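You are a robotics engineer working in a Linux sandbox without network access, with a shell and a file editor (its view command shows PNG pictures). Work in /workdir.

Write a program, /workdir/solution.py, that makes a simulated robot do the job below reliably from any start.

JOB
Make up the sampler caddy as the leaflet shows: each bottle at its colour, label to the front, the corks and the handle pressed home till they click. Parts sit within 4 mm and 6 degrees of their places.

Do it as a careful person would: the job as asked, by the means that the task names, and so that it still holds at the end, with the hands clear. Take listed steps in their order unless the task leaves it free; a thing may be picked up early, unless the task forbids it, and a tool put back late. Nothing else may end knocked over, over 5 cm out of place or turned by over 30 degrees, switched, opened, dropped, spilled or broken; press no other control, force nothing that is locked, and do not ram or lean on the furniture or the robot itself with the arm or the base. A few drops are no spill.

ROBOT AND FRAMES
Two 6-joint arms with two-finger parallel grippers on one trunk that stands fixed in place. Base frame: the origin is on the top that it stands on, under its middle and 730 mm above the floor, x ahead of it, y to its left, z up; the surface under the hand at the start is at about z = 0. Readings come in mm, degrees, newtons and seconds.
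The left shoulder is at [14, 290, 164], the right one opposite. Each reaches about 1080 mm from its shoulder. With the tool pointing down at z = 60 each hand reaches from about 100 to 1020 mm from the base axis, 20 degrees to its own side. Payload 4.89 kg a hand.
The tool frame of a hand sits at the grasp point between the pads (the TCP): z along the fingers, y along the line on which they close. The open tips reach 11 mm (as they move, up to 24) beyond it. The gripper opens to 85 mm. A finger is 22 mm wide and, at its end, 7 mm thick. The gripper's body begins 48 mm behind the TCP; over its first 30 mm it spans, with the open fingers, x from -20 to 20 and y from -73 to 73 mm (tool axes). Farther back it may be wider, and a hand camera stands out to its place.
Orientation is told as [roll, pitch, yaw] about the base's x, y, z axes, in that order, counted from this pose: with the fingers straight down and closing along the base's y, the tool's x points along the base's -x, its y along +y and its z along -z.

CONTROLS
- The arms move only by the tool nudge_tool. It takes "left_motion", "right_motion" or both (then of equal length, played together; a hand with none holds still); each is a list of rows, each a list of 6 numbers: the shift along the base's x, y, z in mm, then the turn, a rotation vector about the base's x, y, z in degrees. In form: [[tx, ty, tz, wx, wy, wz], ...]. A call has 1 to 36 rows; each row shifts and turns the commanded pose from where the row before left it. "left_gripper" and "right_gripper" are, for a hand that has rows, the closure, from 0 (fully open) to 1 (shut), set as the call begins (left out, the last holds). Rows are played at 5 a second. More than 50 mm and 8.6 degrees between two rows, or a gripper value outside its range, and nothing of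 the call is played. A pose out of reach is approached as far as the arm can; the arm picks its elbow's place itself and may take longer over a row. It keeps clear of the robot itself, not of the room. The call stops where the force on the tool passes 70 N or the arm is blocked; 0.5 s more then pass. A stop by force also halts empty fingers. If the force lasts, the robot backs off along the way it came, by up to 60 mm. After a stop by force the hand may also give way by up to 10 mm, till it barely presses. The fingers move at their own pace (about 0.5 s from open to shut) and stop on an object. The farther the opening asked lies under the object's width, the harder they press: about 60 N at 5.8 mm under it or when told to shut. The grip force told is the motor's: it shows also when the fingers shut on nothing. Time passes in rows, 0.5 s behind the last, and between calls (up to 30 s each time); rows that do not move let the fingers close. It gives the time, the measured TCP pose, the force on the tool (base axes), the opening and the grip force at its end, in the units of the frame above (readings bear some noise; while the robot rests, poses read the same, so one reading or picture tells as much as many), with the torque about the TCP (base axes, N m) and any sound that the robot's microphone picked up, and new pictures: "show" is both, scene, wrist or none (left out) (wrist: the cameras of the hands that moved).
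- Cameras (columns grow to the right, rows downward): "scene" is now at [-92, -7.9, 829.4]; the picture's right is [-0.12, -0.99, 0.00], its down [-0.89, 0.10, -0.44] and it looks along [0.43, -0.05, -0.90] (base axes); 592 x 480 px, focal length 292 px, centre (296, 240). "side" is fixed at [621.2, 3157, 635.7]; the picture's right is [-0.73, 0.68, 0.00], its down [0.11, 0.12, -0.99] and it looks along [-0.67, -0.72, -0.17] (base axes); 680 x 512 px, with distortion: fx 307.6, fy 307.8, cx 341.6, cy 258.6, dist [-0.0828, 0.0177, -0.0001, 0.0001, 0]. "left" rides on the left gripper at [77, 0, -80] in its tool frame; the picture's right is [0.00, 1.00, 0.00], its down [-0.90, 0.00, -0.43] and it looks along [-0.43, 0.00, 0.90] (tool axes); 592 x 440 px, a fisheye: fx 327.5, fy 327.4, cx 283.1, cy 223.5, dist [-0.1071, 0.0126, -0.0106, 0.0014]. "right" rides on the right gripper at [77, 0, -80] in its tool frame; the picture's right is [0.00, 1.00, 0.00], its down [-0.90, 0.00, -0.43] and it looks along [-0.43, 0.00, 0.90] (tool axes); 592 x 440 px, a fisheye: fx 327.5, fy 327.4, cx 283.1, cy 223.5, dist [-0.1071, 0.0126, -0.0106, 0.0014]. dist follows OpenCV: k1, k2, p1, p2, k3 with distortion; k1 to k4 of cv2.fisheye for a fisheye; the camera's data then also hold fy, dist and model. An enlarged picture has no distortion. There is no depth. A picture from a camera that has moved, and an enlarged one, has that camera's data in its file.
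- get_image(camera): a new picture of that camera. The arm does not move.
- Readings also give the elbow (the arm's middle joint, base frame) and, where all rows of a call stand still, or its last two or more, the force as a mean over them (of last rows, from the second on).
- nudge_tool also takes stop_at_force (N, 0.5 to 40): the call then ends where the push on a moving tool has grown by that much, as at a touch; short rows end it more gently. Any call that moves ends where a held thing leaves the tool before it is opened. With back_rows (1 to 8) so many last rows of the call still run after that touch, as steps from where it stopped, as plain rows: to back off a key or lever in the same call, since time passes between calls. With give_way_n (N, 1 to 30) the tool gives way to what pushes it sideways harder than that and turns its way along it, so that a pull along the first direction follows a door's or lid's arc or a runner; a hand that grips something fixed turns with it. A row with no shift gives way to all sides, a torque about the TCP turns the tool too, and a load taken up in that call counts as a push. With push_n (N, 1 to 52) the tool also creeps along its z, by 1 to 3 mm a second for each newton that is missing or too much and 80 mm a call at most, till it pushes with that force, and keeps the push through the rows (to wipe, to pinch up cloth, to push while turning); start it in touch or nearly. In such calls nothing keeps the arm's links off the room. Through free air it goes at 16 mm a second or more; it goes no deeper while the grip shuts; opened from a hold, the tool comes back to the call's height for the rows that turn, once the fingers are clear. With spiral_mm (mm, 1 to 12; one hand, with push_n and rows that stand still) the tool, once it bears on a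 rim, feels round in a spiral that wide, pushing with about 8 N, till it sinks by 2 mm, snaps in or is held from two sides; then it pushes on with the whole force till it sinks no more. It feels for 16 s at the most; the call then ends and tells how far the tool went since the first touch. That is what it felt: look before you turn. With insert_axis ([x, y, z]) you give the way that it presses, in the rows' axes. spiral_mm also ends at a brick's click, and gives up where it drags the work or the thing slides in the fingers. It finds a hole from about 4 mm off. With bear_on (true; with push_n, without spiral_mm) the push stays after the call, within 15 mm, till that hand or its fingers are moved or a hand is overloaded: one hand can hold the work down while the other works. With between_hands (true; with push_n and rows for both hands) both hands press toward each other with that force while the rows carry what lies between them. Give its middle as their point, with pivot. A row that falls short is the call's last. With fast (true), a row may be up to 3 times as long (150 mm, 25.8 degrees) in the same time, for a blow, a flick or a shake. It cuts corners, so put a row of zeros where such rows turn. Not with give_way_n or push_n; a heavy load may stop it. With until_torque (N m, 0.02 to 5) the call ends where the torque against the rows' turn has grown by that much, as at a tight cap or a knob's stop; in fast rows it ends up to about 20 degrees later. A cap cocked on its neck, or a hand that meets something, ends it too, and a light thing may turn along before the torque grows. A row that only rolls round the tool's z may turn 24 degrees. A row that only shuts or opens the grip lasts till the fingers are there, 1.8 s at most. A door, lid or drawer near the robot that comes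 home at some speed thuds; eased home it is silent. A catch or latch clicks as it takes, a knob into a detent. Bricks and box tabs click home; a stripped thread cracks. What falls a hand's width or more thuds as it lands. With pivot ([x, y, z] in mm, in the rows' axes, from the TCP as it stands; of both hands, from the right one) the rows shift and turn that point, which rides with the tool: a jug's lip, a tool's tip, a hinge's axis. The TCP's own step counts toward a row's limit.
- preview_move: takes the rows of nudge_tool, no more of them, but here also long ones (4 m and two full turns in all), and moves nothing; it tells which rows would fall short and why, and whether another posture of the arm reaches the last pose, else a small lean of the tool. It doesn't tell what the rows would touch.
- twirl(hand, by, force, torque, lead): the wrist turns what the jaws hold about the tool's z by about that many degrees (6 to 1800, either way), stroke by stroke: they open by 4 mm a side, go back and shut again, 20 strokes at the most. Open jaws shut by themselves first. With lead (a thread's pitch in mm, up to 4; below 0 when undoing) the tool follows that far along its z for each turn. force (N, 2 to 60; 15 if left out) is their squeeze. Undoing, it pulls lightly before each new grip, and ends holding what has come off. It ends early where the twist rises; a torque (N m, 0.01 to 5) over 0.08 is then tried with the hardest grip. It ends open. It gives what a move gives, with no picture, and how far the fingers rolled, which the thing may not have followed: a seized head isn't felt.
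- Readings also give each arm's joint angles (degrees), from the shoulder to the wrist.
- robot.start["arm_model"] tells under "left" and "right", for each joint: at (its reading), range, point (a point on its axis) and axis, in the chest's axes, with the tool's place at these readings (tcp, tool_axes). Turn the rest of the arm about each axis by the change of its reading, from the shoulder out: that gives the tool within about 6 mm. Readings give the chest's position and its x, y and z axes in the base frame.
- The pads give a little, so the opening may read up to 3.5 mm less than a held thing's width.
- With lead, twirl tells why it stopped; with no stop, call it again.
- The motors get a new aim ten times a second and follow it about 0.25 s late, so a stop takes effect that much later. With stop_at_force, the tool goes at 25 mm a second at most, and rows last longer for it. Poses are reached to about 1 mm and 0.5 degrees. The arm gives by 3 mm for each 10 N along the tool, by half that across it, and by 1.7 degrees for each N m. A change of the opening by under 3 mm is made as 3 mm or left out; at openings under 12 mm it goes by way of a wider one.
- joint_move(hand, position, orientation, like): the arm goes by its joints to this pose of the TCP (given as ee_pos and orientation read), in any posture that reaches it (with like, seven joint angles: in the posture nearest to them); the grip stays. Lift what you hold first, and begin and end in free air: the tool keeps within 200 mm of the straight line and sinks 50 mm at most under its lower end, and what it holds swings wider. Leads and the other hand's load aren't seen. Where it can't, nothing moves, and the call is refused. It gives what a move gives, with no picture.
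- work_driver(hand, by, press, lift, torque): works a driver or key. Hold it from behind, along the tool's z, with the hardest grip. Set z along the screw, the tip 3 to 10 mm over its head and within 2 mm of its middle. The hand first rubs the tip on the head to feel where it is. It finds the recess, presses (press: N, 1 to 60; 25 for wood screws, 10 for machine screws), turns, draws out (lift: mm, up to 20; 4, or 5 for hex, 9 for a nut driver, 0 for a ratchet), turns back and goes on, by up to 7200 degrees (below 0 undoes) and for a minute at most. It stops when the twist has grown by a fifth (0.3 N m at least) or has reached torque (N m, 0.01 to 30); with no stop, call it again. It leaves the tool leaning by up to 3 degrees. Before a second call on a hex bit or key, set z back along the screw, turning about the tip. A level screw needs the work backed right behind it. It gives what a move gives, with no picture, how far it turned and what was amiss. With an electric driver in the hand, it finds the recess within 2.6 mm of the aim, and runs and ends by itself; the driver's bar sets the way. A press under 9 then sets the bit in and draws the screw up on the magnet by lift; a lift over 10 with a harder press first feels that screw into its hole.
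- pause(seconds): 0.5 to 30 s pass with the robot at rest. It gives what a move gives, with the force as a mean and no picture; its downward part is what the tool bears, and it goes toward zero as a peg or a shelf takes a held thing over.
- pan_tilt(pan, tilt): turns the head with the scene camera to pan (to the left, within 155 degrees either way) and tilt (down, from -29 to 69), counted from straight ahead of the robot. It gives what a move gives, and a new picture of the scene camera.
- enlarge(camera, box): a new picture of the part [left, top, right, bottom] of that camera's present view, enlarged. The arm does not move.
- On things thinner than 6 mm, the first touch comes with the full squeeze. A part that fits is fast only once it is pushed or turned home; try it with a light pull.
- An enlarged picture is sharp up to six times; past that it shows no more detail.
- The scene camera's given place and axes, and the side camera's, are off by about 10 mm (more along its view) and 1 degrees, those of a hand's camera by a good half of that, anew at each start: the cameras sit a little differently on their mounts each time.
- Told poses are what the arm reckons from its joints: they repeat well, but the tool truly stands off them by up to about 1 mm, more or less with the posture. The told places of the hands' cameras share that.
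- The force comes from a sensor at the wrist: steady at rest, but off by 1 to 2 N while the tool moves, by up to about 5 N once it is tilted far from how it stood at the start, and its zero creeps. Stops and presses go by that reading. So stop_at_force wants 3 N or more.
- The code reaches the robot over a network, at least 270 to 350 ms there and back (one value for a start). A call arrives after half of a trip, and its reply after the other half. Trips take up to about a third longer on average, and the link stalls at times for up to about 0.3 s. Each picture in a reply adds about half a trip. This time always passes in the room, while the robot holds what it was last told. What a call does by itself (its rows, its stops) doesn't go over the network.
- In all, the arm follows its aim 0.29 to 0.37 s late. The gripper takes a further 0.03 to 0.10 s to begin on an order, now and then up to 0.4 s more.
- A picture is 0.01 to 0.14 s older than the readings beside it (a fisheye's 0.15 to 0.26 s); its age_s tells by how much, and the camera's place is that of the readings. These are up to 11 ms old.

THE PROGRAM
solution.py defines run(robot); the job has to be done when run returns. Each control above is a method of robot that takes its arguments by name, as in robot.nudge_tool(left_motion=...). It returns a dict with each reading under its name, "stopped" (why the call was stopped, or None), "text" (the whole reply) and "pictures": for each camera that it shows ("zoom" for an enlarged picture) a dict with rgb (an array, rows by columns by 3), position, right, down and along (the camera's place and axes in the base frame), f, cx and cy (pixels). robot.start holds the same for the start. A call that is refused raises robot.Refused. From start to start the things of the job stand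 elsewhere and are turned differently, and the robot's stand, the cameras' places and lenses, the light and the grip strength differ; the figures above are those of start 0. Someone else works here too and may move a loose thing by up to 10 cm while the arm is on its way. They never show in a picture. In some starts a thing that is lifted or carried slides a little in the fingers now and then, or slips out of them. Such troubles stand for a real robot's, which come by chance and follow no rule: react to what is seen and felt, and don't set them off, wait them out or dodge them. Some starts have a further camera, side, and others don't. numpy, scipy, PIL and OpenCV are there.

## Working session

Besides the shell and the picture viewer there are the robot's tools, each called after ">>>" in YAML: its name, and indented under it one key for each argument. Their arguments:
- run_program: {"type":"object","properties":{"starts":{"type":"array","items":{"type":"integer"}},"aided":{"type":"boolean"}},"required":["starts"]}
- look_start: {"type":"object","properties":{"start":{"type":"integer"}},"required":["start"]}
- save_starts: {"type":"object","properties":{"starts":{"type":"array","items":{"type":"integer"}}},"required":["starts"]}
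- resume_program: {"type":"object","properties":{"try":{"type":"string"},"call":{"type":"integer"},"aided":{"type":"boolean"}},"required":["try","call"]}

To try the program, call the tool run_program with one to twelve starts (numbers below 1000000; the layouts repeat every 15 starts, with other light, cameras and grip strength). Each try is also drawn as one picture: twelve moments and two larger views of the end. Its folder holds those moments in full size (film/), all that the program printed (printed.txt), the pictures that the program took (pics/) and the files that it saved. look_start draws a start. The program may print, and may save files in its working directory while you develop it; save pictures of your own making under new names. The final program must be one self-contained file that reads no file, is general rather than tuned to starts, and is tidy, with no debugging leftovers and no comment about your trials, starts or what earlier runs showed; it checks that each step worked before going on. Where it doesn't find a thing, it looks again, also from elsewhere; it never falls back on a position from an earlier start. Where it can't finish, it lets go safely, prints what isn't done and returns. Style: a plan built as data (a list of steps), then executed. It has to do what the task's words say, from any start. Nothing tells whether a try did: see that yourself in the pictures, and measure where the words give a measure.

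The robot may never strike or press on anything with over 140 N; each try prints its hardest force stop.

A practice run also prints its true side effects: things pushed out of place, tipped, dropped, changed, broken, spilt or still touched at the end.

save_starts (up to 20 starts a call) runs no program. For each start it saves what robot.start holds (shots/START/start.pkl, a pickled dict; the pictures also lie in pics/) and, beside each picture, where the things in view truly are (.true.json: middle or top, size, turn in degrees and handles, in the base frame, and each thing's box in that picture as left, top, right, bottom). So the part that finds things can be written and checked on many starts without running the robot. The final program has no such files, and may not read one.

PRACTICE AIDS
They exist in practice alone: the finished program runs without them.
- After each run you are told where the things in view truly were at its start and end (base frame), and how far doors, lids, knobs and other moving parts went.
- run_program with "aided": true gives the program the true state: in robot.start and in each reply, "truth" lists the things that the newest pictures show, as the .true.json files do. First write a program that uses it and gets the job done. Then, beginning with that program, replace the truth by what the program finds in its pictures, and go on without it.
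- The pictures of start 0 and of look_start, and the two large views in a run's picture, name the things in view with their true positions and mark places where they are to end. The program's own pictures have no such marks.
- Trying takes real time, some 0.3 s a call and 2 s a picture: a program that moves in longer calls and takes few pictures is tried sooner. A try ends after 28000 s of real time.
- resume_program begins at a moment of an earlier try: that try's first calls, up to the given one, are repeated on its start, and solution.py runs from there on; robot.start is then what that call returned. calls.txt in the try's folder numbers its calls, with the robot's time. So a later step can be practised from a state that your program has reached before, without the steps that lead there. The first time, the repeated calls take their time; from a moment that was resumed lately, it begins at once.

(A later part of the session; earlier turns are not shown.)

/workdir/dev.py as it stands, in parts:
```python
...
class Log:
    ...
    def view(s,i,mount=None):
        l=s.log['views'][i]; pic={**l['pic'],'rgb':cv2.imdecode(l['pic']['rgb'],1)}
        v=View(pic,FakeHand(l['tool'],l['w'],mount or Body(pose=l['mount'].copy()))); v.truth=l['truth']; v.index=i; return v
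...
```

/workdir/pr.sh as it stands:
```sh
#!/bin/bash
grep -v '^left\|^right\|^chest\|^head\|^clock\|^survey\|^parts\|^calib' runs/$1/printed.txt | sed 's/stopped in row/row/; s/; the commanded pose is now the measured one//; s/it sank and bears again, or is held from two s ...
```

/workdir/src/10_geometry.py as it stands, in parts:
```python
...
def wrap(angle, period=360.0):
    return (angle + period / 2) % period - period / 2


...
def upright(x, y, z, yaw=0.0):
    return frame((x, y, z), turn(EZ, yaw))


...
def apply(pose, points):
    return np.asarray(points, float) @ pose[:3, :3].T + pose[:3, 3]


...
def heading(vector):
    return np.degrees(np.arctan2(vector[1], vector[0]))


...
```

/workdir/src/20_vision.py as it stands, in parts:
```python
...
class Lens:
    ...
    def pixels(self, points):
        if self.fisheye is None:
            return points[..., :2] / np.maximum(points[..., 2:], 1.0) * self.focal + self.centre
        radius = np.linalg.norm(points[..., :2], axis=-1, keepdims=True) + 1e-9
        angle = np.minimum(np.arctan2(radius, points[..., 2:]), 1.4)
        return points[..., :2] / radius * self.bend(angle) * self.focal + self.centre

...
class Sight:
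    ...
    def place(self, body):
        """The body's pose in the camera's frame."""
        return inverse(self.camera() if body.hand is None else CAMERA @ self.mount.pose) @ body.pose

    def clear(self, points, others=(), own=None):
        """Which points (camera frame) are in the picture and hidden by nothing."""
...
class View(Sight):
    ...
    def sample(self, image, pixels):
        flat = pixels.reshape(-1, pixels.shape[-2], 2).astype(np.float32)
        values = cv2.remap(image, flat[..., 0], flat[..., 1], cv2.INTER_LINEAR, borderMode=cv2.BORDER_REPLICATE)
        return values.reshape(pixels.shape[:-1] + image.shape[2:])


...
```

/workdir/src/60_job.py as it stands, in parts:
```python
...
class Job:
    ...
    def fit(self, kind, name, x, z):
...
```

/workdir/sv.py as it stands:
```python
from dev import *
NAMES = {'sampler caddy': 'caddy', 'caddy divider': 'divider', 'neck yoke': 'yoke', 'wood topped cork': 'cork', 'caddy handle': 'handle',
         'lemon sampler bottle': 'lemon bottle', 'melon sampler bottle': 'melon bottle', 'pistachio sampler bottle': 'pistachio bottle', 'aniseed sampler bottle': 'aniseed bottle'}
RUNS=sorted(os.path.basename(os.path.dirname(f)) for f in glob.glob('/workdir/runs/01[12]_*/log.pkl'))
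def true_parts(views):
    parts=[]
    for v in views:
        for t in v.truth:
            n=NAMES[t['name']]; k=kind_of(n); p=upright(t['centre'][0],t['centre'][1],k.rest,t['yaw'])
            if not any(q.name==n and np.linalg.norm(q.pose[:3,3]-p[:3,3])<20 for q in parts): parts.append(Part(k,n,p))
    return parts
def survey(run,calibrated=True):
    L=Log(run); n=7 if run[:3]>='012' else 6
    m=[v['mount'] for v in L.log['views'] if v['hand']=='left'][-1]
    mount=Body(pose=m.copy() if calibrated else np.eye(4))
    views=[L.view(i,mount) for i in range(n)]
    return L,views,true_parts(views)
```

View /workdir/tmp/a.png

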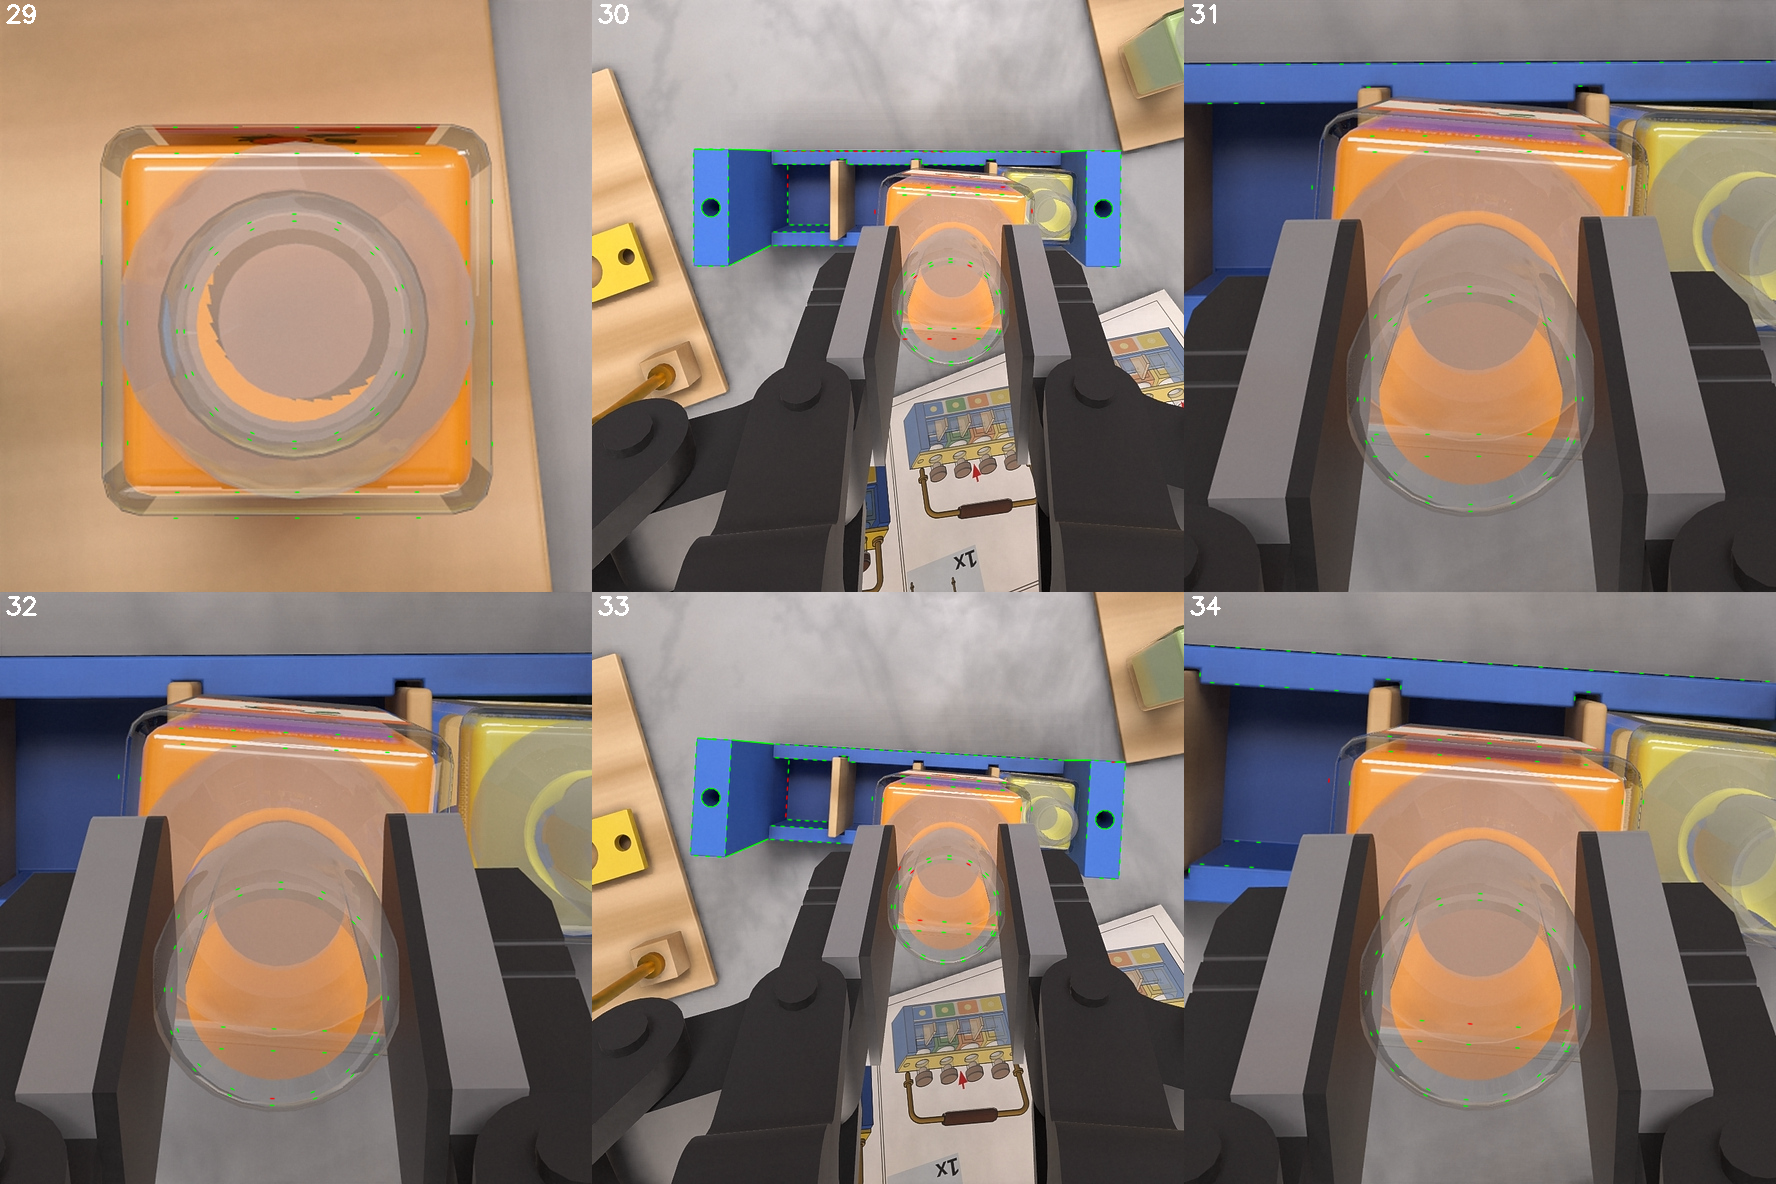

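```bash
cd /workdir && cat > m12.py <<'EOF'
from sv import *
def spin_of(view, part):
    grid = np.array([[(x, y, 88) for y in np.arange(-20.5, -14, 0.12)] for x in np.linspace(-14, 14, 29)])
    grid = grid[view.clear(apply(view.place(part), grid[:, 27]))]
    def sharpness(spin):
        image = view.sample(view.log, view.lens.pixels(apply(view.place(part) @ upright(0, 0, 0, spin), grid)))
        return np.square(np.diff(image.mean(0), axis=0)).sum()
    S=np.arange(-15,15.1,.5); v=np.array([sharpness(s) for s in S])
    return S[v.argmax()], v.max()/np.median(v), len(grid)
for r in RUNS:
    L=Log(r); out=''
    for k,f in enumerate(L.fits):
        if f['tag']=='held' and 'bottle' in f['name']:
            v,p,o=L.fit(k); t=[t for t in v.truth if NAMES[t['name']]==p.name]
            if not t: continue
            e=wrap(t[0]['yaw']-heading((v.tool@p.pose)[:,0])); s,c,n=spin_of(v,p)
            out+=' | %.1f %.1f c%.1f%s'%(e,s-e,c,'' if n==29 else ' n%d'%n)
    print(r[9:],out)
EOF
python3 m12.py; for s in 17 21 24 26 29; do ./pr.sh 012_start$s 90 | grep -E '^ (touch|push|after)' | awk '{ if ($1=="touch") printf "\n T %.1f", $2; else if ($1=="push") printf " P%s %.1f %s", $2,$3, ($0 ~ /snap/ ? "snap":"") ; else printf " A %s", $2}'; done
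```

```text
1 
12  | 1.0 -0.5 c5.5 | 0.3 -0.3 c5.7 | -3.0 -0.0 c16.2 | -2.9 -0.6 c27.8 | 0.4 -0.9 c2.0 | -0.3 -0.2 c1.8 | -0.1 -0.4 c5.7 | 0.5 -0.5 c5.5
2 
5  | 0.5 -2.0 c1.4 | 0.6 -2.1 c1.8 | -0.2 -0.3 c1.8 | 0.5 -1.5 c2.8 | 0.6 -0.1 c1.5 | 0.6 -0.1 c1.8 | 0.5 -1.0 c1.8 | 0.3 -0.8 c1.9
6  | -0.5 0.0 c3.8 | -0.6 0.6 c8.6 | -0.5 0.5 c5.7 | -0.5 -0.0 c6.6 | -0.3 0.3 c2.5 | 0.4 -0.4 c3.5 | -0.2 0.2 c6.7 n28 | -0.1 0.1 c11.8 n28
7 
16  | 0.4 -0.4 c2.9 | 0.4 -0.4 c5.6 | -0.4 0.4 c3.3 | -0.4 0.4 c3.3 | -0.4 -0.1 c2.9 | 0.2 -0.2 c9.7
17  | -0.4 0.4 c5.3 | -0.3 0.3 c9.9 | -0.7 0.7 c9.0 | -0.7 0.7 c16.4 | -0.0 0.5 c4.6 | -0.9 1.4 c7.2 | -0.6 0.6 c6.7 | -0.6 1.1 c10.1
18  | -1.6 1.1 c11.3 | 0.2 0.3 c19.8 | -5.0 0.5 c15.3 | -5.5 1.0 c26.0 | -3.0 1.0 c25.6 | -1.1 0.1 c9.9 | -1.3 0.3 c19.2 | 0.1 -0.1 c18.5 | -0.3 0.8 c11.3 | 0.4 0.6 c16.3 | -0.2 0.7 c13.9 | -0.6 0.6 c11.9 | -1.0 0.0 c16.8 | -0.8 0.8 c14.1
19  | -0.3 0.8 c8.3 | -0.1 0.1 c12.8 | 0.2 0.3 c13.9 | 0.1 0.4 c15.8 | -0.1 1.1 c4.6 | -0.2 0.7 c6.5 | -0.1 0.6 c7.8 | 0.5 0.5 c9.7
21  | 0.5 -0.5 c3.3 | 0.3 -0.8 c4.9 | 0.8 0.2 c1.8 | -0.2 -0.3 c3.1 | 0.4 0.1 c2.9 | 0.3 -0.8 c3.1 | 0.8 -0.3 c3.3 n24 | 1.2 -0.2 c4.8 n24
23  | 1.6 -0.6 c3.1 | 1.5 0.0 c4.9 | 0.3 0.2 c4.9 n25 | -0.1 0.6 c5.6 n25 | 0.3 -0.3 c2.5 | 0.4 0.1 c2.1
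24  | -0.0 -0.5 c2.5 | 0.1 0.4 c4.7 | 0.7 -0.2 c4.4 | 0.6 -0.1 c6.0 | -0.6 0.6 c2.1 | -0.6 0.1 c2.1 | -0.2 0.2 c2.3 | -0.2 0.2 c4.1
25  | -0.2 0.2 c1.8 | -0.4 -0.1 c2.2 | 0.0 -0.5 c4.0 | -0.1 0.1 c10.4 | -0.2 0.7 c1.7 | -0.3 0.3 c1.8 | 0.1 -0.1 c1.8 | 0.2 -0.2 c2.1
26  | 0.6 -0.1 c5.9 | -0.0 0.5 c6.7 | -1.0 0.5 c9.9 | -0.3 0.3 c15.5 | 0.6 -0.6 c3.5 | 0.5 -0.0 c3.6 | -0.7 0.2 c9.3 | 0.4 -0.4 c12.2
28  | 0.0 -0.5 c6.1 | 0.0 -0.0 c8.0 | -0.3 -0.2 c4.8 | 0.3 -0.3 c12.5 | -0.2 2.7 c2.2 | -0.2 -0.3 c2.2 | 0.3 -0.3 c4.2 | 0.5 -0.5 c6.7
29  | 0.4 0.1 c2.7 | 0.3 0.2 c3.9 | 0.4 -0.4 c8.3 | 0.6 -0.6 c12.3 | 0.5 0.5 c2.1 | 0.5 -0.5 c2.7 | 0.1 0.4 c3.7 | 0.5 -1.0 c4.2

 T -0.4 P22 -0.5  P38 -1.6 snap A ['snap']
 T -0.1 P22 -0.4  P38 -1.6 snap A ['snap']
 T -0.7 P22 -1.7 snap A ['snap']
 T 0.1 P22 -0.3  P38 -1.5 snap A ['snap']
 T -0.6 P22 -1.9 snap A ['snap']
 T -0.3 P22 -0.6  P38 -0.7  P52 -1.7 snap A ['snap']
 T -0.3 P22 -0.7  P38 -1.7 snap A ['snap']
 T -0.7 P22 -1.1  P38 -2.2 snap A ['snap']
 T -0.2 P22 -0.7  P38 -1.7 snap A ['snap']
 T -1.0 P22 -2.4 snap A ['snap']
 T -0.2 P22 -0.5  P38 -1.8 snap A ['snap']
 T -0.5 P22 -1.9 snap A ['snap']
 T -0.9 P22 -2.1 snap A ['snap']
 T -0.6 P22 -1.3  P38 -2.2 snap A ['snap']
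 T -1.2 P22 -2.6 snap A ['snap']
 T -0.4 P22 -0.7  P38 -1.0  P52 -2.1 snap A ['snap']
 T -0.5 P22 -1.0  P38 -2.1 snap A ['snap']
 T -0.2 P22 -1.5 snap A ['snap']
 T -0.9 P22 -2.2 snap A ['snap']
 T -1.2 P22 -1.9  P38 -2.8 snap A ['snap']
 T -1.1 P22 -1.5  P38 -2.7 snap A ['snap']
 T -0.6 P22 -1.0  P38 -1.9 snap A ['snap']
 T -1.1 P22 -1.3  P38 -2.6 snap A ['snap']
 T -0.3 P22 -0.7  P38 -1.6 snap A ['snap']
 T -1.2 P22 -2.4 snap A ['snap']
```

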